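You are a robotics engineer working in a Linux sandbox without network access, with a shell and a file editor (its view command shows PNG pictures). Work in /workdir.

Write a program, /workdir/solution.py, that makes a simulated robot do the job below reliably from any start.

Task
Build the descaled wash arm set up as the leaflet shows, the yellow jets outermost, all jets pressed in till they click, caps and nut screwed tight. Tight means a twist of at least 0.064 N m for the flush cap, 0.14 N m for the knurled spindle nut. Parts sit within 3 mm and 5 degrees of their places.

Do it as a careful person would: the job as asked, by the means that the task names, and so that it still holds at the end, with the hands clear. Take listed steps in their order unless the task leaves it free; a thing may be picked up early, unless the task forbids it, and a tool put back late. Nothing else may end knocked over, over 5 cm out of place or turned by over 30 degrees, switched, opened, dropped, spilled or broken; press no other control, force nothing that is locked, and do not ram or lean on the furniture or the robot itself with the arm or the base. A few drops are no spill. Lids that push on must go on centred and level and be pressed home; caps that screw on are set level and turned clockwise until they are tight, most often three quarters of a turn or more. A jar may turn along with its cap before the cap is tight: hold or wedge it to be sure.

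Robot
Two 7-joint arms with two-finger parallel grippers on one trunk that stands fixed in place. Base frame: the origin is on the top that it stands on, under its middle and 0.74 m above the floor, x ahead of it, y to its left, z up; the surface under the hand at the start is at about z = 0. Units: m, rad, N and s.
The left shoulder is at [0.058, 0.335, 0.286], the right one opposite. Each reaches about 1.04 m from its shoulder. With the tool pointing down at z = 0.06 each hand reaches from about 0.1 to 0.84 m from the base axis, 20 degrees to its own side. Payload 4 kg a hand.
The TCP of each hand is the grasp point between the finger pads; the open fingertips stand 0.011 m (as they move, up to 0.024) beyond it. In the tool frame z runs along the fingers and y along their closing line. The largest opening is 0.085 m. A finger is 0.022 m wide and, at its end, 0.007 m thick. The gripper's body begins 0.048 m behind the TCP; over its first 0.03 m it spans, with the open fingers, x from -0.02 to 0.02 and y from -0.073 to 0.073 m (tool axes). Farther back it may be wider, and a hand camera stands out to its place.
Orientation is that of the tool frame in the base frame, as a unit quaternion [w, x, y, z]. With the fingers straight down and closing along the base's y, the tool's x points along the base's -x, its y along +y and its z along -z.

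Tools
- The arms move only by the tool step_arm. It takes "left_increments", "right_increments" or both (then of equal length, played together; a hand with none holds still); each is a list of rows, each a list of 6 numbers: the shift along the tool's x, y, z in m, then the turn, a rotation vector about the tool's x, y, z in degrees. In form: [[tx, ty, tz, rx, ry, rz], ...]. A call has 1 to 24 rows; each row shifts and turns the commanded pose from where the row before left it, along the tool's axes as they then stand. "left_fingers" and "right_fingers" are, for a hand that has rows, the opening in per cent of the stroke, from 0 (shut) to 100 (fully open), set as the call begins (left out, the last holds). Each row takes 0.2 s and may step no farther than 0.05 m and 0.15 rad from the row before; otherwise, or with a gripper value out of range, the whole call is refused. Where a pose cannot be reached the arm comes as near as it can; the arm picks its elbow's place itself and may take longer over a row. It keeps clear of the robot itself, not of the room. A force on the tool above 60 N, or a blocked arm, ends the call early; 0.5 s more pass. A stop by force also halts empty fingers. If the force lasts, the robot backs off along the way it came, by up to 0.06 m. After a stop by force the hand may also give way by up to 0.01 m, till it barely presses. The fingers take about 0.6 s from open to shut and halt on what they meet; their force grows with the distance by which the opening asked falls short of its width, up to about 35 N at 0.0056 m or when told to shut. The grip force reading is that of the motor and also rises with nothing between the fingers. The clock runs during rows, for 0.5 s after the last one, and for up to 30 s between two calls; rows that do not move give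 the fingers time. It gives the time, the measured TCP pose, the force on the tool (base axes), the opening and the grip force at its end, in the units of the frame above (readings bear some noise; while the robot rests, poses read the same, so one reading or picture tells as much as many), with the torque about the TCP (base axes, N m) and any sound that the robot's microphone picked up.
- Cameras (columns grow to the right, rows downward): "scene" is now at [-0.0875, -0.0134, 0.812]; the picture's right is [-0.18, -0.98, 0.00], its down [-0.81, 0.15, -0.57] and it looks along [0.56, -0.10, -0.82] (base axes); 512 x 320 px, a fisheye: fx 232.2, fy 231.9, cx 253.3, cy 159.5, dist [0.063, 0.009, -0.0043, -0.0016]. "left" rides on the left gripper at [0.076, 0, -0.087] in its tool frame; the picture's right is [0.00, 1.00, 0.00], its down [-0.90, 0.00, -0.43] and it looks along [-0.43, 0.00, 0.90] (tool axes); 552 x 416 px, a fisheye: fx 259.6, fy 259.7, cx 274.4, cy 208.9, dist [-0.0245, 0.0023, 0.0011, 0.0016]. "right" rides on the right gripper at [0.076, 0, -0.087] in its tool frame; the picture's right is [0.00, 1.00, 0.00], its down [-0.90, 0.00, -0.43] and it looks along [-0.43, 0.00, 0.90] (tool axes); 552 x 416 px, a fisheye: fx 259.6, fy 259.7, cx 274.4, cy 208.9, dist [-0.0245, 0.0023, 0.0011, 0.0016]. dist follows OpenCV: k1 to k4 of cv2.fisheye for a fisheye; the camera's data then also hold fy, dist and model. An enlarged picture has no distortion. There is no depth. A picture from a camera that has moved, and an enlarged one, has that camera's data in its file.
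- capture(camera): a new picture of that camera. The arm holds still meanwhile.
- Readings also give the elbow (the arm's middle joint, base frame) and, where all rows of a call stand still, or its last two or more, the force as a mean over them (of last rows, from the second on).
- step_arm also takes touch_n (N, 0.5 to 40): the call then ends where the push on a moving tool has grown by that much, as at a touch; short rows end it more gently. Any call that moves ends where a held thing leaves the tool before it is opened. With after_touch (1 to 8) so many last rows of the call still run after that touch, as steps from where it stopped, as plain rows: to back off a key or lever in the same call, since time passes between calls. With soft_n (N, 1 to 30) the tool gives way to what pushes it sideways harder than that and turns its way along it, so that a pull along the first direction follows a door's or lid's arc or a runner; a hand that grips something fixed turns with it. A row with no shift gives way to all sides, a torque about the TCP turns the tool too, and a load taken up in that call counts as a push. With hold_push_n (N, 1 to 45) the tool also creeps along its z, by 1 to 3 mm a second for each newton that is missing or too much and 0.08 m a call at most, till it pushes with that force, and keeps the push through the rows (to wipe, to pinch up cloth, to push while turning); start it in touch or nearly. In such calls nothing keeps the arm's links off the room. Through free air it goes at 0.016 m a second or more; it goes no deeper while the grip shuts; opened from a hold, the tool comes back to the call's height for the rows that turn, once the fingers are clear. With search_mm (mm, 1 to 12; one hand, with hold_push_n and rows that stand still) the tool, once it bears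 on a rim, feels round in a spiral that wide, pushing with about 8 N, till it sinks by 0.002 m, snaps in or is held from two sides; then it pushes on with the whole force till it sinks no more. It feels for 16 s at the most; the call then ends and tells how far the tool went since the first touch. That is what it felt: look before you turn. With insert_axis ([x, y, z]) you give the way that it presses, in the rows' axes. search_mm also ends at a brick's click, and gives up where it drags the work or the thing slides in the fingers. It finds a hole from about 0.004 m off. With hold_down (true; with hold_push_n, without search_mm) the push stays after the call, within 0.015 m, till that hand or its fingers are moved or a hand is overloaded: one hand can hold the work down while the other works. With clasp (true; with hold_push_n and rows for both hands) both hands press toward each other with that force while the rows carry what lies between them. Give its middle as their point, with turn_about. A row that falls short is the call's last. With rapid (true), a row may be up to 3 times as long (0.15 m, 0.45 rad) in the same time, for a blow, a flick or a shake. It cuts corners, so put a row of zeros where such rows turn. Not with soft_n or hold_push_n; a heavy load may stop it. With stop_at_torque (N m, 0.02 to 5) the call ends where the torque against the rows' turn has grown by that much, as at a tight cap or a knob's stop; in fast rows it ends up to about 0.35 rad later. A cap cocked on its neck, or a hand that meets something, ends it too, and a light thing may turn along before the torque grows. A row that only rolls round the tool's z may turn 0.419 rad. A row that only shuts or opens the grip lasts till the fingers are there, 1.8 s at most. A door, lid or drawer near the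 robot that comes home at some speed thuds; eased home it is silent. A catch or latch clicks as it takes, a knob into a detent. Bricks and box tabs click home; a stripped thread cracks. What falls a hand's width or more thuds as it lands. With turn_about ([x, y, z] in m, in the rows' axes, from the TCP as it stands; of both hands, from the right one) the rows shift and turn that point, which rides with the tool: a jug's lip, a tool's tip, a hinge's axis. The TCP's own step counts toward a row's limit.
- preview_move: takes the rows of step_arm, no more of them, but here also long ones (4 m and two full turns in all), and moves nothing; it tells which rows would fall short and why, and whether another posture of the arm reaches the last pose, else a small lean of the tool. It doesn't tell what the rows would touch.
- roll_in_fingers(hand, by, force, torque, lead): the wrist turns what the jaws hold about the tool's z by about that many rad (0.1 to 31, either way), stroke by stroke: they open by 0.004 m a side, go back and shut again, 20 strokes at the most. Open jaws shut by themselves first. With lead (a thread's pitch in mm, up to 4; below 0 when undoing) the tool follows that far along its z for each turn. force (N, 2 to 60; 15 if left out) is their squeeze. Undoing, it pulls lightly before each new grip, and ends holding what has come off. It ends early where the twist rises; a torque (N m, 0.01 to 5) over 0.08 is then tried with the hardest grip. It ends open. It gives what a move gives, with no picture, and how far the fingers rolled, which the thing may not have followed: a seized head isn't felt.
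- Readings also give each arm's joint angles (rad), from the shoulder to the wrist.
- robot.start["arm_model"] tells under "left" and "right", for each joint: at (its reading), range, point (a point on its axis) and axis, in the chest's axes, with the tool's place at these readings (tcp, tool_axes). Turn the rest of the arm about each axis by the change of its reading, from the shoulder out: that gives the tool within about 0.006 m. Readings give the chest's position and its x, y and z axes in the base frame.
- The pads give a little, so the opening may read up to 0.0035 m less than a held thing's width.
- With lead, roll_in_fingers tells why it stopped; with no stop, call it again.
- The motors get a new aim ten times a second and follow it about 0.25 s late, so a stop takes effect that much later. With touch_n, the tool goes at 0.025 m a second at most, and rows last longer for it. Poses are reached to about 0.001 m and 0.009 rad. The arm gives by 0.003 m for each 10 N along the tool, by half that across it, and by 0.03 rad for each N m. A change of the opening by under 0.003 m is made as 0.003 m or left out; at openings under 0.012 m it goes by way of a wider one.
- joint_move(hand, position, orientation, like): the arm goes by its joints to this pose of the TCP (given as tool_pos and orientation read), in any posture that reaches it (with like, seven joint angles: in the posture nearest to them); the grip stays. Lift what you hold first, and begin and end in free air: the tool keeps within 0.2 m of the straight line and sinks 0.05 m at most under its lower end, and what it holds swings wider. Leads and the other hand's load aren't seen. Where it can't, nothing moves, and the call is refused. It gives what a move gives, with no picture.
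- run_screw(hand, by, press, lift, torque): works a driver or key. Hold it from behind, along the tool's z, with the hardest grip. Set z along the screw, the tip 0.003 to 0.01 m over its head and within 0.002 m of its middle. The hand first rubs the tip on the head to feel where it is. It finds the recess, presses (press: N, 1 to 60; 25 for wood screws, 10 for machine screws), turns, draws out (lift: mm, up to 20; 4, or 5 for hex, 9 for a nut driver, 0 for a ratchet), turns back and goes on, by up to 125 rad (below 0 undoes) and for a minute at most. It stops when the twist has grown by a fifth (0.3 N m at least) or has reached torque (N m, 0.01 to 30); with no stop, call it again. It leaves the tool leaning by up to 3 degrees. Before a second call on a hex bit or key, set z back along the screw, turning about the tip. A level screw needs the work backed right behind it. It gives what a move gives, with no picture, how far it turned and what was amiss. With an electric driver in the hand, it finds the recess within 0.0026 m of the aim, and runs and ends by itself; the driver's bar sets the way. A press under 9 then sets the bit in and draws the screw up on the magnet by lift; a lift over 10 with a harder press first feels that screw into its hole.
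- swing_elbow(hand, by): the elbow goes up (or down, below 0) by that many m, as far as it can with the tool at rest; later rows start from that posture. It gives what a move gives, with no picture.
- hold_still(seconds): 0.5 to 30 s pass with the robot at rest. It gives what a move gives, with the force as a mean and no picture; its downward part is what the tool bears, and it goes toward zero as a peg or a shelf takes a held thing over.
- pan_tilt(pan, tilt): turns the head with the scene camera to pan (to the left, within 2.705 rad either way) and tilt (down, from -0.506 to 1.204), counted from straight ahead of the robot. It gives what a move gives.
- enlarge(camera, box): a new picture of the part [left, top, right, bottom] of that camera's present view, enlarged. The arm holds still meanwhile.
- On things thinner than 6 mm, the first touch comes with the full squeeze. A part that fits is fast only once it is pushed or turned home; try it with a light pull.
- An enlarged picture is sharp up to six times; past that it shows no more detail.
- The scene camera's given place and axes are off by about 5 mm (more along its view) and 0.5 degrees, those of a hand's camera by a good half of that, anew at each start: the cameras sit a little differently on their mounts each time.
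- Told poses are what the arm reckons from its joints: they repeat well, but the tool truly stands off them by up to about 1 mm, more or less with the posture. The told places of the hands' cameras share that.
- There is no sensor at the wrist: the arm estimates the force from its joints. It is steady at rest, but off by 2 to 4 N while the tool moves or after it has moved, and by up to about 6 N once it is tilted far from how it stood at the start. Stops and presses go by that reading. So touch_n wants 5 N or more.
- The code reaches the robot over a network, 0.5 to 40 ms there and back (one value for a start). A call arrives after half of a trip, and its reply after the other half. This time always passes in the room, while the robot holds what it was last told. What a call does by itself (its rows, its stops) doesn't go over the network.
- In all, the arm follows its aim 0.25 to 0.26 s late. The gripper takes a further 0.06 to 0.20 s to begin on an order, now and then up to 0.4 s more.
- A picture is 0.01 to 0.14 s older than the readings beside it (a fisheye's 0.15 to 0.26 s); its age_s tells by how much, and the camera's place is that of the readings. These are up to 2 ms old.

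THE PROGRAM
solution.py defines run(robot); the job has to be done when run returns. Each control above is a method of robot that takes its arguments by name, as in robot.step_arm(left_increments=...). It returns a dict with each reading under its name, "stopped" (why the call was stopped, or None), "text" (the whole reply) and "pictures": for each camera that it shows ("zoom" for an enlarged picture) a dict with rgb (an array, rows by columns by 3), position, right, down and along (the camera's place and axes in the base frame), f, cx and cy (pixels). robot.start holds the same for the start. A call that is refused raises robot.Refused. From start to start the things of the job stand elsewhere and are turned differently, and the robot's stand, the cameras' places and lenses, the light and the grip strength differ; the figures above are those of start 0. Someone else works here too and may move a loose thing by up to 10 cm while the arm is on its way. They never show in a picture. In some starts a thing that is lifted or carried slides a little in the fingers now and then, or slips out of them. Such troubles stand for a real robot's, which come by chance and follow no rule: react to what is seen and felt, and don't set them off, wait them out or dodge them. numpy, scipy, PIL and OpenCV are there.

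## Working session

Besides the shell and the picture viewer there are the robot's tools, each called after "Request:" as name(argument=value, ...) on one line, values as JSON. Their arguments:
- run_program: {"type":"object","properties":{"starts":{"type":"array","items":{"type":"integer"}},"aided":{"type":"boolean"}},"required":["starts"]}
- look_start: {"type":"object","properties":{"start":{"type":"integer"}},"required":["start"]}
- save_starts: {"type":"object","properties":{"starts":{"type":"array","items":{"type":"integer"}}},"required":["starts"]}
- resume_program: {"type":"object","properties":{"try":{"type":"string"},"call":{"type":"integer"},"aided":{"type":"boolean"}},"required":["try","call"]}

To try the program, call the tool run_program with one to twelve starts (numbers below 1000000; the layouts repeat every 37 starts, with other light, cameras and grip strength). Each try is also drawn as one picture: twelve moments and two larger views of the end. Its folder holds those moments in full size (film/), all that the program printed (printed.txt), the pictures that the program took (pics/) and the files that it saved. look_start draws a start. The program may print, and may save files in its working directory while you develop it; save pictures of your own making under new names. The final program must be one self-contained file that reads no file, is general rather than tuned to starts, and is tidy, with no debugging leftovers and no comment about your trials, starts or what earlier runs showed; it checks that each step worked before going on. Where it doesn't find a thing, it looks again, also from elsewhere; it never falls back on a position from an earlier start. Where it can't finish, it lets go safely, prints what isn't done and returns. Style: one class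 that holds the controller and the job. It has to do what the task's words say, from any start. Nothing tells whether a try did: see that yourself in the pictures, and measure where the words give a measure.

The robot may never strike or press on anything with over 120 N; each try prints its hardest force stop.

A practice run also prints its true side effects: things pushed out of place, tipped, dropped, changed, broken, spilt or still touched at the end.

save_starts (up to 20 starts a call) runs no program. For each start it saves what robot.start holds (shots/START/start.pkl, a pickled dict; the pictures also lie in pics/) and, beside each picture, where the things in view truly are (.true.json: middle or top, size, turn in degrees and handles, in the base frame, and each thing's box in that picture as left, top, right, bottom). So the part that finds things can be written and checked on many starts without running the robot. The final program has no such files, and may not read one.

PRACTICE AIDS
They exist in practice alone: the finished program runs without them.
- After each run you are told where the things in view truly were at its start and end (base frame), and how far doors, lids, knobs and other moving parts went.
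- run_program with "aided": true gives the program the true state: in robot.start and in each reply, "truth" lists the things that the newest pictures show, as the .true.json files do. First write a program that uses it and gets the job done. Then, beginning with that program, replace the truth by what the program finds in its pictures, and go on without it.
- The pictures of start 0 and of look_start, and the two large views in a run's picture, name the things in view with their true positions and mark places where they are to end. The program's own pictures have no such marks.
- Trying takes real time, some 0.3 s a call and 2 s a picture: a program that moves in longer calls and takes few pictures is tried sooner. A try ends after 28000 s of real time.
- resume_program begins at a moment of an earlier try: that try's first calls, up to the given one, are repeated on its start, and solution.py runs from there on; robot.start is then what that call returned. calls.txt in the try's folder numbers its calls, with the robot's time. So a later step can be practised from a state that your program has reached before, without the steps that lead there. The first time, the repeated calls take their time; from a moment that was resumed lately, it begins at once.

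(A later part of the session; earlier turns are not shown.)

```bash
cd /workdir; cat src/42_fit.py src/43_find.py src/44_track.py
```

```text
    # ---- Fitting figures to the edges in pictures

    @staticmethod
    def slopes(colours, blur):
        """Colour gradients along the columns and the rows."""
        smooth = cv2.GaussianBlur(colours.astype(np.float32), (0, 0), blur)
        return [cv2.Sobel(smooth, -1, *order, scale=1 / 8) for order in ((1, 0), (0, 1))]

    def seek_edges(self, view, eye, points, directions, span):
        """For points of a figure's edges: the edge's normal in the picture, how many mm off along it a real edge
        lies, how distinct that is (-1 where the point is out of view), and the size of a pixel there."""
        pixels = self.project(view, points, eye)
        normals = unit(self.project(view, points + 0.1 * directions, eye) - pixels)[:, ::-1] * (1, -1)
        scale = np.maximum((points - eye[:3, 3]) @ eye[:3, 2], 1) / view.focus[0]
        coarse = 2 ** int(np.clip(math.log2(span / np.median(scale) / 3), 0, 2))
        if coarse not in view.slopes:
            view.slopes[coarse] = [slope * coarse ** 0.7 for slope in self.slopes(view.rgb, 1.1 * coarse)]
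        reach = np.clip(span / np.median(scale) / coarse, 1.5, 30)
        steps = np.arange(-math.ceil(reach) - 1, math.ceil(reach) + 2)
        places = pixels[:, None] + normals[:, None] * steps[:, None] * coarse
        right, down = (self.sample(slope, places) for slope in view.slopes[coarse])
        cos, sin = normals.T[:, :, None, None]
        strength = np.linalg.norm(right * cos + down * sin, axis=2)
        clean = np.maximum(strength - 1.5 * np.linalg.norm(right * sin - down * cos, axis=2), 0)[:, 1:-1]
        before, here, after = strength[:, :-2], strength[:, 1:-1], strength[:, 2:]
        peaks = (here > before) & (here >= after)
        offsets = steps[1:-1] + peaks * 0.5 * (after - before) / np.maximum(2 * here - before - after, 1e-6)
        distinct = peaks * clean ** 2 / (clean ** 2 + 2.25)
        best = np.arange(len(points)), np.argmax(
            distinct * (1 + clean) ** 0.3 * np.exp(-(offsets / reach) ** 2), axis=1)
        seen = (self.sample(view.free, places[:, [0, -1]]) > 0).all(axis=1)
        return normals, offsets[best] * coarse * scale, np.where(seen, distinct[best], -1), scale

    def fit(self, kind, pose, views, freedom, span=2.0, axes=np.eye(3), mount=0.0, solids=()):
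        """Moves a figure until its edges lie on those in the pictures. Gives its pose, the share of its edges that
        are found, and the camera's mount. freedom: how far the pose may be off along and about the axes, in mm and
        degrees; span: how far off edges are sought at first; mount: how far the camera may sit off its place;
        solids: what may hide edges."""
        thing, pivot = FIGURES[kind], frame(carry(pose, 10 * UP), axes)
        play = np.concatenate([freedom, mount * np.array([0.5, 0.5, 1, 0.08, 0.08, 0.08]), [0.5, 0.5] * len(views)])
        values, start, moved = np.zeros(len(play)), np.linalg.inv(pivot) @ pose, np.eye(4)
        for span in np.geomspace(span, 0.5, 3 + round(4 * math.log(span / 0.5))):
            normal, pull, shares = np.eye(len(play)), -values / np.maximum(play, 1e-9), []
            for k, view in enumerate(views):
                own = slice(12 + 2 * k, 14 + 2 * k)
                eye = self.eye(view) @ moved @ frame((*values[own], 0))
                points, directions = visible_edges(thing, carry(np.linalg.inv(pose), eye[:3, 3]))
                points = carry(pose, points)
                free = ~self.hidden(eye[:3, 3], points, solids, 0.0)
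                if not free.any():
                    shares.append(0.0)
                    continue
                points, directions = points[free], directions[free]
                normals, offsets, distinct, scale = self.seek_edges(view, eye, points, directions @ pose[:3, :3].T, span)
                local = carry(np.linalg.inv(eye), points)
                push = np.column_stack([normals, -np.sum(normals * local[:, :2], axis=1) / local[:, 2]])
                shift, rows = push @ eye[:3, :3].T @ axes, np.zeros((len(points), len(play)))
                rows[:, :12] = np.hstack([shift, np.radians(np.cross(carry(np.linalg.inv(pivot), points), shift)),
                                          -push, -np.radians(np.cross(local, push))])
                rows[:, own] = -normals
                rows *= play
                distinct = np.maximum(distinct, 0) / max(np.sum(distinct >= 0), 40)
                weights = 200 * distinct / (1 + (offsets / (0.7 * np.maximum(span, scale))) ** 2) ** 2
                normal, pull = normal + rows.T @ (rows * weights[:, None]), pull + rows.T @ (weights * offsets)
                shares.append(distinct @ np.exp(-(offsets / np.maximum(0.5, 0.8 * scale)) ** 2))
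            values += play * np.linalg.solve(normal, pull)
            pose = pivot @ frame(values[:3]) @ turned(values[3:6], 1) @ start
            moved = frame(values[6:9]) @ turned(values[9:12], 1)
        return Record(kind=kind, pose=pose, support=np.mean(shares), mount=self.mounts[views[0].camera] @ moved)

    # ---- Recognising round parts

    @staticmethod
    def likeness(kind, colours):
        """How well colours suit a kind of thing, from 0 to 1."""
        red, green, blue = np.moveaxis(colours, -1, 0) / (colours.max(axis=-1) + 12)
        hues = {'red': (red - np.maximum(green, blue) - 0.3) / 0.15, 'blue': (blue - red - 0.3) / 0.15,
                'yellow': np.minimum(np.minimum(red, green) - blue - 0.28, red - green + 0.1) / 0.12,
                'green': (green - np.maximum(red, blue) - 0.14) / 0.12}
        if kind in HUES:
            return np.clip(hues[HUES[kind]], 0, 1)
        shade = {'cap': (125 - colours.max(axis=-1)) / 60, 'washer': (colours.min(axis=-1) - 60) / 40,
                 'nut': (colours.max(axis=-1) - 40) / 40}[kind]
        if kind == 'nut':
            hues['blue'] = np.minimum(hues['blue'], 0.5)
        return np.clip(np.minimum(shade, 1 - np.max(list(hues.values()), axis=0)), 0, 1)

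    def edge_field(self, colours, seen):
        """Direction of the edges as a complex number of twice their normal's angle, as large as they are distinct."""
        right, down = self.slopes(colours, 0.8)
        slope = down + 1j * right
        parts = np.dstack([(slope ** 2).sum(axis=2).real, (slope ** 2).sum(axis=2).imag, (abs(slope) ** 2).sum(axis=2)])
        real, imaginary, size = cv2.GaussianBlur(parts, (0, 0), 0.6).transpose(2, 0, 1)
        size += 0.25 * cv2.dilate(size, np.ones((5, 5), np.uint8))
        return (real + 1j * imaginary) / (size + 2.25) * cv2.erode(seen.astype(np.uint8), np.ones((5, 5), np.uint8))

    @staticmethod
    def template(kind, pose, eye, flat, margin):
        """How a round part looks from a place, as three layers of weights for the edge field's two parts and for the
        colour. flat: from places to cells; margin: the number of cells on each side of the middle."""
        layers = np.zeros((3, 2 * margin + 1, 2 * margin + 1), np.float32)
        points, directions = visible_edges(FIGURES[kind], carry(np.linalg.inv(pose), eye))
        runs = directions @ pose[:3, :3].T @ flat @ (1, 1j)
        wanted = -runs ** 2 / (abs(runs) + 1e-6) / (abs(runs).sum() + 15)
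        cells = tuple((carry(pose, points) @ flat).round().astype(int).T + margin)
        np.add.at(layers[0], cells, wanted.real)
        np.add.at(layers[1], cells, wanted.imag)
        rings = (carry(pose, SHAPES[kind].rings) @ flat).round().astype(np.int32)[..., ::-1] + margin
        for pair in zip(rings, rings[1:]):
            cv2.fillConvexPoly(layers[2], cv2.convexHull(np.vstack(pair)), 1)
        halo = cv2.dilate(layers[2], np.ones((9, 9), np.uint8)) - layers[2]
        layers[2] = 0.6 * layers[2] / layers[2].sum() - 0.6 * (kind in HUES) * halo / halo.sum()
        return np.dstack(layers)

    def guesses(self, kind, views, centre, reach=13.0, pitch=0.8):
        """The poses near a place in which a round part best explains the pictures."""
        shape, half, margin = SHAPES[kind], round((reach + 8) / pitch), round(26 / pitch)
        poses = TILTS[TILTS[:, 2, 2] > (-0.01 if shape.symmetric else -2)] @ frame(-shape.height / 2 * UP)
        sight = unit(self.eye(views[0])[:3, 3] - centre)
        steps = np.arange(-reach, reach + 0.1, pitch)
        shifts = np.array(list(itertools.product(steps, steps, np.arange(-12, 19, 1.5 * pitch))))
        shifts = shifts[:, :2] @ along(centre, sight)[:3, :2].T + shifts[:, 2:] * sight
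        feet = np.array([self.foot_level(kind, pose) for pose in poses])[:, None] + centre[2] + shifts[:, 2]
        scores = 0.03 * np.minimum(feet + 1, 0)
        for view in views:
            eye = self.eye(view)[:3, 3]
            plane, extent = along(centre, eye - centre), ((-half - margin - 0.25) * pitch, (half + margin + 0.3) * pitch)
            colours, seen = self.from_above(view, table_grid(plane, extent, extent, pitch / 2, 0))
            colours, seen = cv2.resize(colours, None, fx=0.5, fy=0.5, interpolation=cv2.INTER_AREA), seen[::2, ::2]
            field, flat = self.edge_field(colours, seen), plane[:3, :2] / pitch
            layers = np.dstack([field.real, field.imag, np.where(seen, self.likeness(kind, colours), 0.5)])
            maps = [cv2.matchTemplate(layers.astype(np.float32), self.template(kind, pose, eye - centre, flat, margin),
                                      cv2.TM_CCORR) for pose in poses]
            rows, columns = np.clip((shifts @ flat).round().astype(int) + half, 0, 2 * half).T
            scores += np.array(maps)[:, rows, columns] / len(views)
        best, found = scores.max(axis=1), []
        for _ in range(6):
            k = np.argmax(best)
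            found.append(frame(centre + shifts[np.argmax(scores[k])]) @ poses[k])
            best[angle_between(poses[:, :3, 2], poses[k, :3, 2]) < 22] = -np.inf
        return found

    # ---- Finding things in wide views

    def find_leaflet(self, views):
        """The leaflet as a solid, from its boldest print."""
        dark = np.vstack([np.linspace(*stroke, 8) for stroke in LEAFLET_PRINT])
        light = np.array([(up, y) for up in (22, 74) for y in np.linspace(-50, -192, 8)] + [(50, -204), (50, -32)] * 2
                         + [(up + 15 * side, y) for up, y in dark[32:] for side in (-1, 1)]
                         + [(up - 19, y + 4) for up, y in dark[16:24]])
        points = np.column_stack([np.vstack([dark, light]), np.zeros(len(dark) + len(light))])
        weights = np.append(np.full(len(dark), 1 / len(dark)), np.full(len(light), -1 / len(light)))
        shades = []
        for view in views:
            grey = cv2.GaussianBlur(view.rgb.mean(axis=2, dtype=np.float32), (0, 0), 2)
            paper = cv2.dilate(grey, np.ones((51, 51), np.uint8))
            shades.append(np.clip(2 * (0.75 - grey / (paper + 1)) / 0.3, -0.5, 1) * view.free)
        best = self.plate @ frame((280, -30, 0))
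        for steps in ((np.arange(-90, 91, 10), np.arange(-200, 201, 10), np.arange(-18, 19, 3)),
                      (np.arange(-8, 9, 2), np.arange(-12, 13, 3), np.arange(-3, 3.1, 0.75))):
            x, y, yaw = np.array(list(itertools.product(*steps))).T
            poses = best @ frame(np.column_stack([x, y, 0 * x])) @ turned(UP, yaw)
            places = carry(poses @ turned(EY, LEAFLET_LEAN - 90), points)
            best = poses[np.argmax(sum(self.sample(shade, self.project(view, places)) @ weights
                                       for view, shade in zip(views, shades)))]
        reach = (-LEAFLET_REACH - 4, LEAFLET_REACH + 4)
        return [block(best @ turned(EY, LEAFLET_LEAN), (-4, 40), reach, (0, LEAFLET_HEIGHT + 5)),
                block(best, (40, 195), reach, (0, 70))]

    def mosaic(self, views, grid, evidence):
        """Evidence drawn from the colours on a level grid, mainly from the view that is most nearly overhead."""
        total, weight = 0.0, 1e-9
        for view in views:
            colours, seen = self.from_above(view, grid)
            share = seen * np.exp(-(angle_between(view.told[:3, 3] - grid, UP) / 20) ** 2)
            total, weight = total + share * evidence(colours), weight + share
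        return total / weight

    def find_boards(self, views):
        """The blue boards and the arm rest, as solids."""
        solids = []
        for board in BOARDS:
            grid = table_grid(self.plate, (-160, 340), board.zone, 2.0, 8)
            blue = self.mosaic(views, grid, lambda colours: self.likeness('board', colours))

            def paint(x, y, size=board.size):
                outside = np.maximum(np.abs(x) - size[0], np.abs(y) - size[1])
                return np.select([outside < -12, outside < 0, outside < 10], [0.2, 1.0, -1.0])
            score, pose = self.match_outline(blue, grid, 2.0, paint, 140, np.arange(-30, 30.1, 1))
            if score > 0.3:
                solids += [block(pose, x, y, (0, top)) for x, y, top in board.blocks]
                solids += [post(pose, x, y, radius, (0, top)) for x, y, radius, top in board.posts]
        return solids

    def find_bar(self, kind, views):
        """A wash arm, by its row of dark ports or brass nozzles; None if the pictures don't show it."""
        bar, pitch = BARS[kind], 2.0
        disc, small = (cv2.getStructuringElement(cv2.MORPH_ELLIPSE, (size, size)) for size in (11, 5))

        def studs(colours):
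            if kind == 'thin arm':
                brass = self.likeness('bush', colours).astype(np.float32)
                return cv2.dilate(cv2.morphologyEx(brass, cv2.MORPH_TOPHAT, disc[::2, ::2].repeat(2, 0)), small)
            around = cv2.morphologyEx(colours, cv2.MORPH_CLOSE, disc)
            holes = np.clip((0.65 - colours.max(axis=2) / (around.min(axis=2) + 1)) / 0.2, 0, 1)
            return cv2.dilate((holes * self.likeness('washer', around)).astype(np.float32), small)

        def paint(x, y):
            off = np.hypot(x[..., None], np.abs(y)[..., None] - bar.studs).min(axis=2)
            return np.select([off < 5, (off > 15) & (off < 19)], [1.0, -0.2])
        grid = table_grid(self.plate, (-260, 380), (-400, 400), pitch, bar.stud_top + 9)
        score, pose = self.match_outline(self.mosaic(views, grid, studs), grid, pitch, paint, 200,
                                         np.arange(-90, 90, 1.0))
        return Record(kind=kind, pose=raised(pose, 9), placed=False, doubted=False) if score > 0.5 else None

    def spots(self, view):
        """Places in a picture where round parts may lie, as (kinds, place)."""
        pitch, found = 1.5, []
        eye = self.eye(view)
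        middle = carry(np.linalg.inv(self.plate), eye[:3, 3] - eye[:3, 2] * eye[2, 3] / min(eye[2, 2], -0.3))
        grid = table_grid(self.plate, *(middle[:2, None] + (-340, 340)), pitch, 13)
        colours, seen = self.from_above(view, grid)
        seen &= (angle_between(eye[:3, 3] - grid, UP) < 50) & (carry(np.linalg.inv(self.plate), grid)[..., 0] > TABLE_EDGE)
        field, rings = self.edge_field(colours, seen), []
        for turn in np.exp(2j * np.pi * np.arange(20) / 20):
            rim = (field / turn ** 2).real
            rings.append(np.max([np.roll(rim, (-round(step.real), -round(step.imag)), (0, 1))
                                 for step in turn * np.arange(12.5, 18, pitch) / pitch], axis=0))
        rings = np.sort(np.clip(rings, 0, 0.5), axis=0)[2:14].mean(axis=0) / 0.5
        disc = cv2.getStructuringElement(cv2.MORPH_ELLIPSE, (11, 11)).astype(np.float32)
        for kinds in LOOKALIKES:
            if kinds[0] in HUES:
                scores = cv2.GaussianBlur(seen * self.likeness(kinds[0], colours), (0, 0), 6 / pitch)
            else:
                tinted = np.max([self.likeness(kind, colours) for kind in HUES], axis=0)
                scores = rings * (cv2.filter2D(tinted, -1, disc / disc.sum()) < 0.6)
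            for _ in range(12):
                cell = np.unravel_index(np.argmax(scores), scores.shape)
                if scores[cell] < 0.4:
                    break
                found.append(Record(kinds=kinds, place=grid[cell], score=scores[cell],
                                    slant=10 + angle_between(eye[:3, 3] - grid[cell], UP)))
                scores[np.linalg.norm(grid - grid[cell], axis=2) < 18] = 0
        return found

    def shows(self, view, place, solids):
        """Whether a picture has a free view of a place."""
        around = place + np.array([(x, y, 0) for x in (-12, 0, 12) for y in (-12, 0, 12)])
        return (self.sample(view.free, self.project(view, around)[None]).all()
                and not self.hidden(view.told[None, :3, 3], place, solids, 0.0)[0])

    def recognise(self, kinds, views, place, solids, *expected):
        """The round part that best explains the pictures near a place."""
        def judged(kind, pose, span):
            part = self.fit(kind, pose, views, (2, 2, 2, 10, 10, 10), span, solids=solids)
            core = carry(part.pose, SHAPES[kind].core)
            shares = [self.likeness(kind, colours[seen & ~self.hidden(view.told[:3, 3], core, solids, 0.0)])
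                      for view in views for colours, seen in [self.from_above(view, core[None])]]
            part.support *= min(np.concatenate(shares + [[0]]).mean() / 0.6, 1.0)
            part.support *= np.clip(1.3 + sphere_gaps(core, 0, solids).min() / 5, 0, 1)
            return part
        fits = [judged(kind, pose, 2.0) for kind in kinds for pose in self.guesses(kind, views, place) + list(expected)]
        for k in range(12):
            best = max(fits, key=lambda fit: fit.support)
            axis = best.pose[:3, 2]
            resting = unit(axis * (1, 1, 0) if abs(axis[2]) < 0.7 else axis * UP)
            axis = resting if k % 2 == 0 else unit(axis + self.random.normal(0, 0.12, 3))
            pivot = FIGURES[best.kind].height * self.random.uniform(0.4, 1) * UP
            origin = carry(best.pose, pivot) + self.random.normal(0, 0.5, 3)
            fits.append(judged(best.kind, along(origin, axis) @ frame(-pivot), 1.2))
        return max(fits, key=lambda fit: fit.support)

    def find_spots(self, views):
        """The places where the pictures agree that a round part may lie, the likeliest first."""
        tall = [solid for solid in self.solids() if solid.high[2] > 20]
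        spots = [spot for view in views for spot in self.spots(view) if self.shows(view, spot.place, tall)]
        found = []
        while spots:
            first = max(spots, key=lambda spot: spot.score)
            same = [spot.kinds == first.kinds and np.linalg.norm(spot.place - first.place) < 19 for spot in spots]
            peers, spots = list(itertools.compress(spots, same)), list(itertools.compress(spots, np.logical_not(same)))
            place = np.average([spot.place for spot in peers], 0, [spot.score / spot.slant ** 2 for spot in peers])
            witnesses = sum(self.shows(view, place, tall) for view in views)
            score = sum(spot.score for spot in peers) / (max(witnesses, len(peers)) + 0.3)
            found.append(Record(kinds=first.kinds, place=place, score=score))
        return sorted(found, key=lambda spot: -spot.score)

    @staticmethod
    def middle(part):
        return carry(part.pose, FIGURES[part.kind].height / 2 * UP)

    # ---- Keeping track of things

    def calibrate(self):
        """Finds the plate, how the hands' cameras sit on their mounts, and how far the two arms disagree."""
        score, plate = self.find_plate(self.lenses.values())
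        for pan, tilt in ((0, 1.1), (0.6, 1.0), (-0.6, 1.0), (0, 0.7)):
            if score < 0.55:
                self.call('pan_tilt', pan=pan, tilt=tilt)
                view = self.picture('scene', self.call('capture', camera='scene')['pictures']['scene'])
                score, plate = max((score, plate), self.find_plate([view]), key=lambda found: found[0])
        self.set_plate(plate)
        self.fixtures = [block(plate @ frame((250, -80, 0)) @ turned(EY, LEAFLET_LEAN), (0, 200), (-260, 260), (0, 330))]
        targets = [(carry(plate, (0, y, z)), distance, size) for y, z, distance, size in (
            (0, 40, 330, 450), (150, 20, 200, 200), (0, 40, 330, 450), (0, 70, 220, 230), (-150, 20, 200, 200))]
        plates = {}
        for hand in HANDS:
            views = self.looks(targets, [hand])
            best = Record(pose=plate, support=0)
            for yaw, span in ((0, 12), (-1, 8), (1, 8), (0, 4), (0.3, 3), (-0.3, 3)):
                found = self.fit('plate', best.pose @ turned(UP, yaw), views, (6, 6, 0.5, 0, 0, 2), span, mount=3)
                best = max(best, found, key=lambda fit: fit.support)
            if best.support < 0.45:
                raise Trouble('the plate is not found')
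            plates[hand], self.mounts[hand] = best.pose, best.mount
        plate = frame(sum(plates.values())[:3, 3] * (0.5, 0.5, 0),
                      Rotation.from_matrix([pose[:3, :3] for pose in plates.values()]).mean().as_matrix())
        self.offsets.update({hand: pose[:3, 3] - plate[:3, 3] for hand, pose in plates.items()})
        self.set_plate(plate)

    def sweep(self, places, lean=8):
        views = [self.look(carry(self.plate, (x, y, 10)), 380, 480, lean=lean, off=10) for x, y in places]
        return [view for view in views if view]

    def survey(self):
        views = self.sweep(SWEEP)
        self.fixtures = self.find_leaflet(views) + self.find_boards(views)
        self.gather(views)

    def missing(self):
        """The kinds of the parts that are not accounted for."""
        kinds = [kind for kind, _, _ in STEPS]
        for part in self.parts:
            kinds.remove(part.kind)
        return kinds

    def gather(self, views):
        """Takes a close look wherever wide views suggest a part that is not accounted for."""
        for kind in BARS:
            bar = kind in self.missing() and self.find_bar(kind, views)
            if bar and self.measure(bar):
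                self.parts.append(bar)
        misses = 0
        for spot in sorted(self.find_spots(views), key=lambda spot: spot.kinds[0] not in HUES):
            known = [solid for part in self.parts for solid in self.part_solids(part.kind, part.pose)]
            column = spot.place * (1, 1, 0) + np.outer((4, 13, 22), UP)
            if (set(spot.kinds) & set(self.missing()) and sphere_gaps(column, 0, known).min() > 3
                    and spot.score > 0.12 + 0.04 * misses):
                part = self.recognise(spot.kinds, self.looks([(spot.place, 240, 110)] * 2), spot.place, self.solids())
                if part.support > 0.62 and part.kind in self.missing():
                    self.parts.append(Record(kind=part.kind, pose=part.pose, placed=False, doubted=False))
                else:
                    misses += 1

    def search(self, kind, near=None):
        """Looks for a part of a kind that is not accounted for: near a place first, then everywhere."""
        rounds = [(SWEEP, 8), (np.add(SWEEP, (-70, 60)), 25), (np.add(SWEEP, (30, -60)), 35)]
        if near is not None:
            rounds.insert(0, (carry(np.linalg.inv(self.plate), near)[:2] + [(-50, 0), (30, 50), (30, -50)], 12))
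        for places, lean in rounds:
            if kind in self.missing():
                self.gather(self.sweep(places, lean))

    def close_looks(self, part, lean):
        if part.kind in BARS:
            return self.looks([(carry(part.pose, (0, y, 15)), distance, size) for y, distance, size in (
                (0, 330, 450), (-100, 240, 260), (100, 240, 260))], lean=lean, but=[part])
        return self.looks([(carry(part.pose, 0.7 * SHAPES[part.kind].height * UP), 240, 110)] * 2, lean=lean, but=[part])

    def measure(self, part, lean=25, fitted=False):
        """Takes a part's pose anew from close by; tells whether the part is there. fitted: it was set on its place,
        where it can be off in little but its height."""
        views, solids, found = self.close_looks(part, lean), self.solids(part), Record(pose=part.pose, support=0)
        if part.kind in BARS:
            for height, span in ((0, 8), (-6, 6), (6, 6), (0, 2), (1, 1.5), (-1, 1.5)):
                fit = self.fit(part.kind, raised(found.pose, height), views, (5, 5, 6, 2, 4, 1.5), span,
                               part.pose[:3, :3], solids=solids)
                found = max(found, fit, key=lambda fit: fit.support)
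        elif fitted:
            found = max((self.fit(part.kind, raised(part.pose, height), views, (1.5, 1.5, 1.5, 2, 2, 0), solids=solids)
                         for height in (0, -2, 2, 4, 7, 11, 15)), key=lambda fit: fit.support)
        else:
            found = self.recognise([part.kind], views, self.middle(part), solids, part.pose)
        if found.support < (0.38 if part.kind in BARS or fitted else 0.5):
            return False
        part.pose = found.pose
        return True

    def locate(self, part, fitted=False):
        """Measures a part that may have moved; if it is gone, looks for it and gives up the step at hand."""
        if not any(self.measure(part, lean, fitted) for lean in ((40, 25, 50) if fitted else (25, 40))):
            self.lose(part, part.pose[:3, 3])
            raise Trouble(f'the {part.kind} is not where it was')

    def lose(self, part, near):
        self.parts, self.attempt = [other for other in self.parts if other is not part], None
        self.search(part.kind, near)
```

```bash
cd /workdir; cat src/50_plan.py src/60_hand.py
```

```text
    # ---- Choosing grips. A hold is the tool's pose in the part's frame.

    @staticmethod
    def side_hold(shape, slant, spin, floor, seated):
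        """Hold across a round part from its +x side, the tool slanted from the part's axis by that many degrees, as
        deep as the floor allows. spin: the part's pose; seated: the pads must stay clear of the part's seat."""
        tip = fingertip(2 * shape.radius)
        axes = (turned(EY, slant) @ turned(EY, 180))[:3, :3]
        offsets = np.array([(x, 0, tip - depth) for x in np.arange(-9, 9.1, 1.5) for depth in np.arange(-2, 14, 0.5)])
        holds = frame(np.mean(shape.band) * UP - offsets @ axes.T, axes)
        heights = np.linspace(*shape.band, 12)
        line = carry(np.linalg.inv(holds), np.outer(heights, UP))
        inside = np.minimum(11 - np.abs(line[..., 0]), tip - line[..., 2])
        scores = np.clip(inside / 3, 0, 1).mean(axis=1) + 0.01 * np.minimum(inside, 8).mean(axis=1)
        scores -= 0.001 * np.abs(offsets[:, 0])
        corners = carry(holds, [(x, y * (shape.radius + 7), tip) for x in (-11, 11) for y in (-1, 1)])
        scores[carry(spin, corners)[..., 2].min(axis=1) < floor] = -1
        if slant > 90:
            scores[corners[..., 0].min(axis=1) < 1.3 - shape.radius] = -1  # the part can only be laid down
        if seated:
            scores[corners[..., 2].min(axis=1) < shape.lowest] = -1
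            seat = carry(np.linalg.inv(holds), (0, 0, shape.band[0] - 1))[:, 0]
            if shape.radius < 10:
                scores[np.minimum(11 - np.abs(seat[:, 0]), tip - seat[:, 2]) > -1] = -1
        best = np.argmax(scores)
        return holds[best], scores[best]

    @staticmethod
    def foot_level(kind, pose):
        """Height of a round part's lowest point."""
        radii, heights = np.transpose(SHAPES[kind].profile)
        return pose[2, 3] + np.min(heights * pose[2, 2] - radii * math.sqrt(max(1 - pose[2, 2] ** 2, 0)))

    @staticmethod
    def spins(kind, pose):
        """The frames that stand for one and the same pose of a part."""
        if kind in BARS:
            return pose @ turned(UP, [0, 180])
        return along(pose[:3, 3], pose[:3, 2]) @ turned(UP, np.arange(0, 360, 15) if abs(pose[2, 2]) > 0.7 else [0])

    def grips(self, kind, pose, slants, seated):
        """Ways to take a part: records of the part's frame, the hold, the width held and a cost. Those with the same
        style can be set down alike."""
        grips, flips = [], turned(UP, [0, 180])
        if kind in BARS:
            bar = BARS[kind]
            for spin, slant, flip in itertools.product(self.spins(kind, pose), slants, range(2)):
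                axes = (turned(EX, -slant) @ turned(UP, 90) @ turned(EY, 180))[:3, :3]
                corner = (0, bar.radius + 9, 2.0)
                hold = frame(corner - axes @ (0, 0, fingertip(2 * bar.side)) + 11 * math.sin(math.radians(slant)) * UP,
                             axes)
                grips.append(Record(spin=spin, hold=hold @ flips[flip], width=2 * bar.side, cost=slant / 100,
                                    style=(slant, flip)))
            return grips
        shape, floor, upright = SHAPES[kind], self.foot_level(kind, pose), abs(pose[2, 2]) > 0.995
        for slant, shy in itertools.product(slants, (1.3, 4.5)):
            found = None
            for spin in self.spins(kind, pose):
                if found is None or not upright:
                    found = self.side_hold(shape, slant, spin, floor + shy, seated)
                hold, score = found
                lean = angle_between((spin @ hold)[:3, 2], -UP)
                if score > 0.3 and lean < 65:
                    cost = 3 * (1.1 - score) + (lean / 60) ** 2 + 3 * abs(spin[2, 1]) + 0.1 * shy
                    grips += [Record(spin=spin, hold=hold @ flips[flip], width=2 * shape.radius, cost=cost,
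                                     style=(slant, flip)) for flip in range(2)]
        return grips

    def pinches(self, kind, pose):
        """Ways to take a lying part across whichever sides come. It may turn in such a grip, so they serve just to
        shift it."""
        spin, floor, grips = along(pose[:3, 3], pose[:3, 2]), self.foot_level(kind, pose), []
        points = carry(spin, SHAPES[kind].rings.reshape(-1, 3))
        heading = math.degrees(math.atan2(spin[1, 2], spin[0, 2]))
        for yaw, lean in itertools.product(range(0, 360, 15), (0, -15, 15, -30, 30, -45, 45, -60, 60)):
            axes = (turned(UP, heading + yaw) @ turned(EY, 180 + lean))[:3, :3]
            across = points @ axes[:, 1]
            first, second = (points[np.abs(across - end) < 0.7].mean(axis=0) for end in (across.min(), across.max()))
            width, skew = math.ceil(np.ptp(across)), abs((first - second) @ axes[:, 0])
            for shift, shy in itertools.product((0, -3.5, 3.5, -7, 7), (1.5, 4.5)):
                tip = (first + second) / 2 + shift * axes[:, 0]
                depth = min((floor + shy + 11 * abs(axes[2, 0]) - tip[2]) / axes[2, 2], 12)
                if depth > 2.5 and abs(shift) + skew / 2 < 10.5:
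                    hold = np.linalg.inv(spin) @ frame(tip + (depth - fingertip(width)) * axes[:, 2], axes)
                    grips.append(Record(spin=spin, hold=hold, width=width, style=('pinch', yaw, lean, shift, shy),
                                        cost=skew / 8 + (lean / 60) ** 2 + abs(shift) / 10 + 0.1 * shy))
        return grips

    def has_failed(self, hand, poses):
        """Which tool poses are much like one that has not worked in this step."""
        failed = np.zeros(len(poses), bool)
        for way in self.setbacks:
            error = np.linalg.inv(way.pose) @ poses
            failed |= (way.hand == hand) & (np.linalg.norm(error[:, :3, 3], axis=1) < 25) & (
                np.trace(error, axis1=1, axis2=2) > 3.75)
        return failed

    def reaches(self, hands, poses, widths, costs, solids, top, plays=((16, 0), (10, 0.4), (5, 1.5))):
        """Ways to bring the open hand straight down on tool poses from the height top, as records."""
        poses, widths, costs = np.array(poses), np.array(widths), np.array(costs, float)
        openings, extra = np.zeros(len(poses)), np.full(len(poses), np.inf)
        rises = np.maximum(top - poses[:, 2, 3], 30)
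        for width in np.unique(widths):
            chosen = np.flatnonzero(widths == width)
            fingers, body = self.hand_gaps(poses[chosen], width, solids)
            chosen = chosen[(fingers > 0.3) & (body > 0)]
            for play, penalty in plays:
                left, least = chosen[np.isinf(extra[chosen])], FAR
                for share in (0, 0.06, 0.15, 0.3, 0.5, 0.75, 1):
                    fingers, body = self.hand_gaps(raised(poses[left], share * rises[left]), width + play, solids)
                    clear = (fingers > 0.8) & (body > 0)
                    left, least = left[clear], np.minimum(least, body)[clear]
                openings[left], extra[left] = width + play, penalty + 1.5 * np.maximum(1 - least / 15, 0) ** 2
        ways = []
        for hand in hands:
            usable = np.flatnonzero(np.isfinite(extra) & ~self.has_failed(hand, poses))
            found = self.postures_for(hand, poses[usable], (costs + extra)[usable], solids, rises[usable], most=400)
            ways += [Record(hand=hand, number=k, pose=poses[k], opening=openings[k], rise=rises[k], posture=posture,
                            cost=cost) for k, posture, cost in zip(usable[found[0]], *found[1:])]
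        return sorted(ways, key=lambda way: way.cost)

    def pick_ways(self, grips, solids):
        """Ways to take a part with one of the grips, and to lift it clear, also of the spindle."""
        if not grips:
            return []
        poses, foot = [grip.spin @ grip.hold for grip in grips], grips[0].spin[:3, 3]
        threaded = np.linalg.norm((foot - self.plate[:3, 3])[:2]) < 12
        ways = self.reaches(HANDS, poses, [grip.width for grip in grips], [grip.cost for grip in grips], solids,
                            poses[0][2, 3] + max(70, threaded * (SPINDLE_TOP + 35 - foot[2])))
        for way in ways:
            way.grip = grips[way.number]
        return ways

    def put_ways(self, hands, kind, goals, grips, solids, top):
        """Ways to set a part down at one of the goal poses, for each of the holds."""
        options = [(k, spin, grip) for k, goal in enumerate(goals) for spin in self.spins(kind, goal) for grip in grips
                   if spin[2, :3] @ grip.hold[:3, 2] < -0.4]
        if not options:
            return []
        poses = np.array([spin @ grip.hold for _, spin, grip in options])
        ways = self.reaches(hands, poses, [grip.width for _, _, grip in options],
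                            (angle_between(poses[:, :3, 2], -UP) / 60) ** 2
                            + (angle_between(poses[:, :3, :3] @ CAMERA[:3, 3], UP) / 90) ** 2, solids,
                            top + poses[:, 2, 3] - goals[0][2, 3])
        for way in ways:
            way.goal, way.spin, way.grip = options[way.number]
            way.cost += 5 * (kind in TWISTS) * max(way.posture[6] - 0.3, 0)  # room for the wrist to screw
        return ways

    @staticmethod
    def styles(grips):
        """The first grip of each of the first styles."""
        styles = {}
        for grip in grips:
            if len(styles) < 26:
                styles.setdefault(grip.style, grip)
        return styles

    def best_pair(self, kind, picks, goals, solids, top):
        """The pick that goes best with a way to set the part down, with that way; or None."""
        best = (np.inf, None)
        for hand in HANDS:
            mine = [pick for pick in picks if pick.hand == hand]
            styles = self.styles(pick.grip for pick in mine)
            puts = self.put_ways([hand], kind, goals, list(styles.values()), solids, top)
            for style in styles:
                first, second = ([way for way in ways if way.grip.style == style] for ways in (mine, puts))
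                if second:
                    starts, ends = (np.array([way.posture for way in ways]) for ways in (first, second))
                    costs = np.add.outer([way.cost for way in first], [way.cost for way in second])
                    costs += 0.1 * self.joint_distance(starts, self.joints(hand))[:, None]
                    costs += (1.0 if kind in BARS else 0.3) * self.joint_distance(starts[:, None], ends)
                    a, b = np.unravel_index(np.argmin(costs), costs.shape)
                    best = min(best, (costs[a, b], (first[a], second[b])), key=lambda pair: pair[0])
        return best[1]

    def press_ways(self, spot, opening, slants, solids, top, hands=HANDS):
        """Ways to bring the fingertips down on a spot."""
        poses, costs = [], []
        for slant, yaw, flip in itertools.product(slants, range(0, 360, 15), (0, 180)):
            if slant or not flip:
                axes = turned(UP, yaw) @ turned(EY, slant + 180)
                poses.append(frame(spot) @ axes @ frame((11 if slant else 0, 0, -fingertip(opening))) @ turned(UP, flip))
                costs.append(slant / 20)
        return self.reaches(hands, poses, [opening] * len(poses), costs, solids, top, plays=[(0, 0)])


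    # ---- Taking and setting down

    def sink(self, hand, depth, stride, touch=8):
        """Lowers the tool by depth or till it touches something; gives the way that is left."""
        goal = raised(self.tool(hand), -depth)
        if depth > 0:
            self.glide(hand, goal, stride, touch_n=touch)
        return self.tool(hand)[2, 3] - goal[2, 3]

    def rise(self, hand, height, stride=12):
        """Lifts the tool straight up to a height."""
        for _ in range(3):
            if self.tool(hand)[2, 3] < height - 2:
                self.glide(hand, raised(self.tool(hand), height - self.tool(hand)[2, 3]), stride)

    def approach(self, way):
        self.attempt = way
        self.travel(way.hand, way.posture)

    def held_pose(self):
        return self.tool(self.held.hand) @ np.linalg.inv(self.held.grip)

    def take(self, part, way):
        """Checks that a part still lies as planned, grips it and lifts it."""
        hand, bar = way.hand, part.kind in BARS
        self.approach(way)
        self.set_fingers(hand, FULL_OPENING)
        view = self.zoom(hand, way.pose[:3, 3], 260 if bar else 90)
        found = self.fit(part.kind, part.pose, [view], (0.8, 0.8, 0.4) + (0.3 if bar else 1.5,) * 3, 2.5,
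                         solids=self.solids(part))
        if found.support < 0.4 and not part.doubted:
            part.doubted = True
            self.locate(part)
            raise Trouble(f'the {part.kind} may have moved')
        change = found.pose @ np.linalg.inv(part.pose) if found.support >= 0.4 else np.eye(4)
        goal, part.doubted = change @ way.pose, False
        self.set_fingers(hand, way.opening)
        stopped = self.glide(hand, raised(goal, 22), 5, touch_n=12)
        if not stopped:
            self.settle(hand, raised(goal, 22))
        if stopped or self.sink(hand, 22, 2.5, 10) > 2.5:
            self.rise(hand, goal[2, 3] + way.rise)
            self.locate(part)
            raise Trouble(f'the fingers met something beside the {part.kind}')
        self.set_fingers(hand, 0)
        pinched = way.grip.style[0] == 'pinch'
        if not (-14 if pinched else -3.5) < self.opening(hand) - way.grip.width < 1.5:
            self.set_fingers(hand, way.opening)
            self.rise(hand, goal[2, 3] + way.rise)
            self.locate(part)
            raise Trouble(f'the fingers missed the {part.kind}')
        grip = np.linalg.inv(change @ way.grip.spin) @ self.tool(hand)
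        grip[:3, 3] += grip[:3, 1] * ((way.grip.hold - grip)[:3, 3] @ grip[:3, 1])
        self.held = Record(hand=hand, part=part, grip=grip, width=self.opening(hand), pinched=pinched)
        self.glide(hand, raised(self.tool(hand), 10), 2.5)
        self.rise(hand, goal[2, 3] + way.rise)
        self.check_held()

    def check_held(self):
        """Makes sure that the fingers are not empty."""
        held = self.held
        if (12 if held.pinched else held.width - 4) < self.opening(held.hand) < held.width + 4:
            held.part.pose = self.held_pose()
            return
        self.held = None
        self.rise(held.hand, SPINDLE_TOP + 50)
        self.lose(held.part, self.tool(held.hand)[:3, 3])
        raise Trouble(f'the {held.part.kind} slipped out of the fingers')

    def gauge_grip(self, view):
        """Measures how the held part lies in the fingers."""
        part, tool = self.held.part, self.tool(self.held.hand)
        bar = part.kind in BARS
        freedom, best = (2, 1.2, 2, 0.5, 3, 0.5) if bar else (1.5, 1.2, 1.5, 1, 4, 1), Record(support=0)
        for x, z, turn in [(0, 0, 0)] + list(itertools.product((-4, 0, 4), (0, 4), (-15, 0, 15))):
            if best.support < (0.5 if bar else 0.6):
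                start = tool @ frame((x, 0, z)) @ turned(EY, turn / (3 if bar else 1)) @ np.linalg.inv(self.held.grip)
                found = self.fit(part.kind, start, [view], freedom, 2.5, tool[:3, :3])
                found.support -= 0.05 * any((x, z, turn))
                best = max(best, found, key=lambda fit: fit.support)
        if best.support > 0.35:
            self.held.grip, part.pose = np.linalg.inv(best.pose) @ tool, best.pose

    def over(self, way, height):
        """The tool's pose with the held part over its place and its foot at a height."""
        return raised(way.spin @ self.held.grip, height - way.spin[2, 3])

    def hand_clear(self, *poses):
        fingers, body = self.hand_gaps(np.array(poses), self.held.width, self.solids())
        return fingers.min() > -1.5 and body.min() > -3

    def sidestep(self, way, rim):
        """A tool pose over the held part's place from which the camera sees that place past the part."""
        pose, kind = self.over(way, rim + 25), self.held.part.kind
        ahead = unit(pose[:3, 1 if kind in BARS else 0] * (1, 1, 0))
        for shift in (55, -55) if kind in BARS else (0, 15, 25, 35, 45):
            aside = frame(-shift * ahead) @ pose
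            solids = self.part_solids(kind, aside @ np.linalg.inv(self.held.grip))
            if self.hand_clear(raised(aside, -5)) and not self.hidden(
                    (aside @ CAMERA)[None, :3, 3], np.append(way.spin[:2, 3], rim), solids, 4.0)[0]:
                return aside
        return pose

    def aim(self, way, rim, base=None):
        """From over its place, measures the held part and the base that it goes on in one and the same picture."""
        part = self.held.part
        for _ in range(2):
            before = self.held.grip
            self.settle(way.hand, self.sidestep(way, rim) if base else self.over(way, rim + 25))
            self.check_held()
            centre = (self.middle(part) + (*way.spin[:2, 3], rim)) / 2
            view = self.zoom(way.hand, centre, 220 if part.kind in BARS else 100)
            self.gauge_grip(view)
            if not self.hand_clear(self.over(way, rim + 25), way.spin @ self.held.grip):
                raise Trouble(f'the {part.kind} has shifted in the fingers')
            if np.linalg.norm((before - self.held.grip)[:3, 3]) < 4:
                break
        if base:
            others = [solid for other in self.parts if other is not base for solid in self.part_solids(other.kind, other.pose)]
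            found = self.fit(base.kind, base.pose, [view], (1, 1, 0.4, 0, 0, 0.1), 2.5, solids=others)
            if found.support > 0.3:
                way.spin = found.pose @ np.linalg.inv(way.base) @ way.spin
                way.base = found.pose
        self.settle(way.hand, self.over(way, rim + 25))

    def lower(self, way, height, stride):
        """Lowers the held part's foot to a height; gives the way that is left."""
        left = self.sink(way.hand, self.held_pose()[2, 3] - height, stride)
        self.check_held()
        return left

    def release(self, way):
        part, hand = self.held.part, self.held.hand
        part.pose = self.held_pose()
        self.set_fingers(hand, way.opening)
        self.held = None
        self.rise(hand, self.tool(hand)[2, 3] + 15, 4)
        self.rise(hand, way.pose[2, 3] + way.rise)

    def set_aside(self, way):
        """Sets the held part down on the table."""
        part = self.held.part
        self.approach(way)
        if self.held.pinched:
            self.settle(way.hand, self.over(way, way.spin[2, 3] + 25))
        else:
            self.aim(way, way.spin[2, 3])
        self.lower(way, way.spin[2, 3] + 5, 4)
        self.lower(way, way.spin[2, 3] - 1, 1)
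        self.release(way)
        self.locate(part)

    def feel_in(self, hand):
        """Feels round for the hole while the held part bears on a rim."""
        down = self.tool(hand)[2, :3] * -1
        self.step(hand, np.zeros((4, 6)), hold_push_n=9, search_mm=4, insert_axis=down.tolist())

    def pass_rim(self, way, rim, depth):
        """Lowers the held part past a rim until its foot is so deep in; tells whether it got there."""
        if self.held_pose()[2, 3] > rim + 7:
            for _ in range(3):
                if self.lower(way, rim + 5, 5) < 2:
                    break
                self.glide(way.hand, raised(self.tool(way.hand), 2), 2)
            if rim == CRADLE_TOP or rim == way.rim:
                self.settle(way.hand, self.over(way, rim + 5))
        if self.lower(way, rim - depth, 1.2) > 1.5:
            self.feel_in(way.hand)
            self.check_held()
            self.lower(way, rim - depth, 1.2)
        return self.held_pose()[2, 3] < rim - depth + 1.5

    def insert(self, way, rims, base):
        """Brings the held part to its place and lowers it past rims, given as height and depth."""
        self.approach(way)
        way.base, way.rim = base.pose, rims[0][0]
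        for _ in range(4):
            self.aim(way, way.rim, base)
            if all(self.pass_rim(way, *rim) for rim in rims):
                return
            self.glide(way.hand, raised(self.tool(way.hand), way.rim + 25 - self.held_pose()[2, 3]), 6)
        raise Trouble(f'the {self.held.part.kind} does not go in')

    def handiest(self, ways, task):
        if not ways:
            raise Trouble(f'no hand can {task}')
        return min(ways, key=lambda way: way.cost + 0.3 * self.joint_distance(way.posture, self.joints(way.hand))
                   + (way.hand == self.parked))

    def press(self, part, goal):
        """Presses a jet or a bush home with the fingertips; tells whether it clicked or took the whole force."""
        opening, limit = (16, 42) if part.kind == 'bush' else (0, 50)
        top = carry(goal, SHAPES[part.kind].height * UP)
        way = self.handiest(self.press_ways(top, opening, (0, 25), self.solids(part), SPINDLE_TOP + 50),
                            f'press the {part.kind}')
        self.approach(way)
        self.set_fingers(way.hand, opening)
        self.settle(way.hand, raised(way.pose, self.middle(part)[2] - top[2] + SHAPES[part.kind].height / 2 + 8))
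        idle, home = self.force(way.hand)[2], False
        while not home and self.tool(way.hand)[2, 3] > way.pose[2, 3] - 5:
            reply = self.step(way.hand, [np.append(-0.0018 * self.tool(way.hand)[2, :3], (0, 0, 0))])
            home = 'snap' in reply['text'] or 'click' in reply['text'] or self.force(way.hand)[2] - idle > limit
            if reply['stopped']:
                break
        self.rise(way.hand, self.tool(way.hand)[2, 3] + 20, 4)
        self.rise(way.hand, way.pose[2, 3] + way.rise)
        part.pose = goal
        return home

    def tighten(self, part, goal):
        """Screws a cap or the nut down; tells whether it then withstands the twist, twice."""
        grips = self.fitting_grips(part.kind, goal)[:2]
        way = self.handiest(self.put_ways(HANDS, part.kind, [goal], grips, self.solids(part), goal[2, 3] + 50),
                            f'turn the {part.kind}')
        self.approach(way)
        self.set_fingers(way.hand, way.opening)
        above = np.clip(part.pose[2, 3] - goal[2, 3], 1, STARTED[part.kind]) + 1
        self.settle(way.hand, raised(way.pose, above + 25))
        rolled, angle = [], 2 * math.pi * (above + 2) / PITCHES[part.kind]
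        if self.sink(way.hand, 25, 2.5, 10) < 2.5:
            while len(rolled) < 12 and sum(rolled) < angle - 0.5 and sum(turn < 0.15 for turn in rolled[-2:]) < 2:
                rolled.append(self.call('roll_in_fingers', hand=way.hand, by=min(angle - sum(rolled), 25), force=20,
                                        torque=TWISTS[part.kind], lead=PITCHES[part.kind])['fingers rolled'])
        self.set_fingers(way.hand, way.opening)
        self.rise(way.hand, way.pose[2, 3] + way.rise, 6)
        part.pose = goal
        return sum(turn < 0.15 for turn in rolled[-2:]) == 2
```

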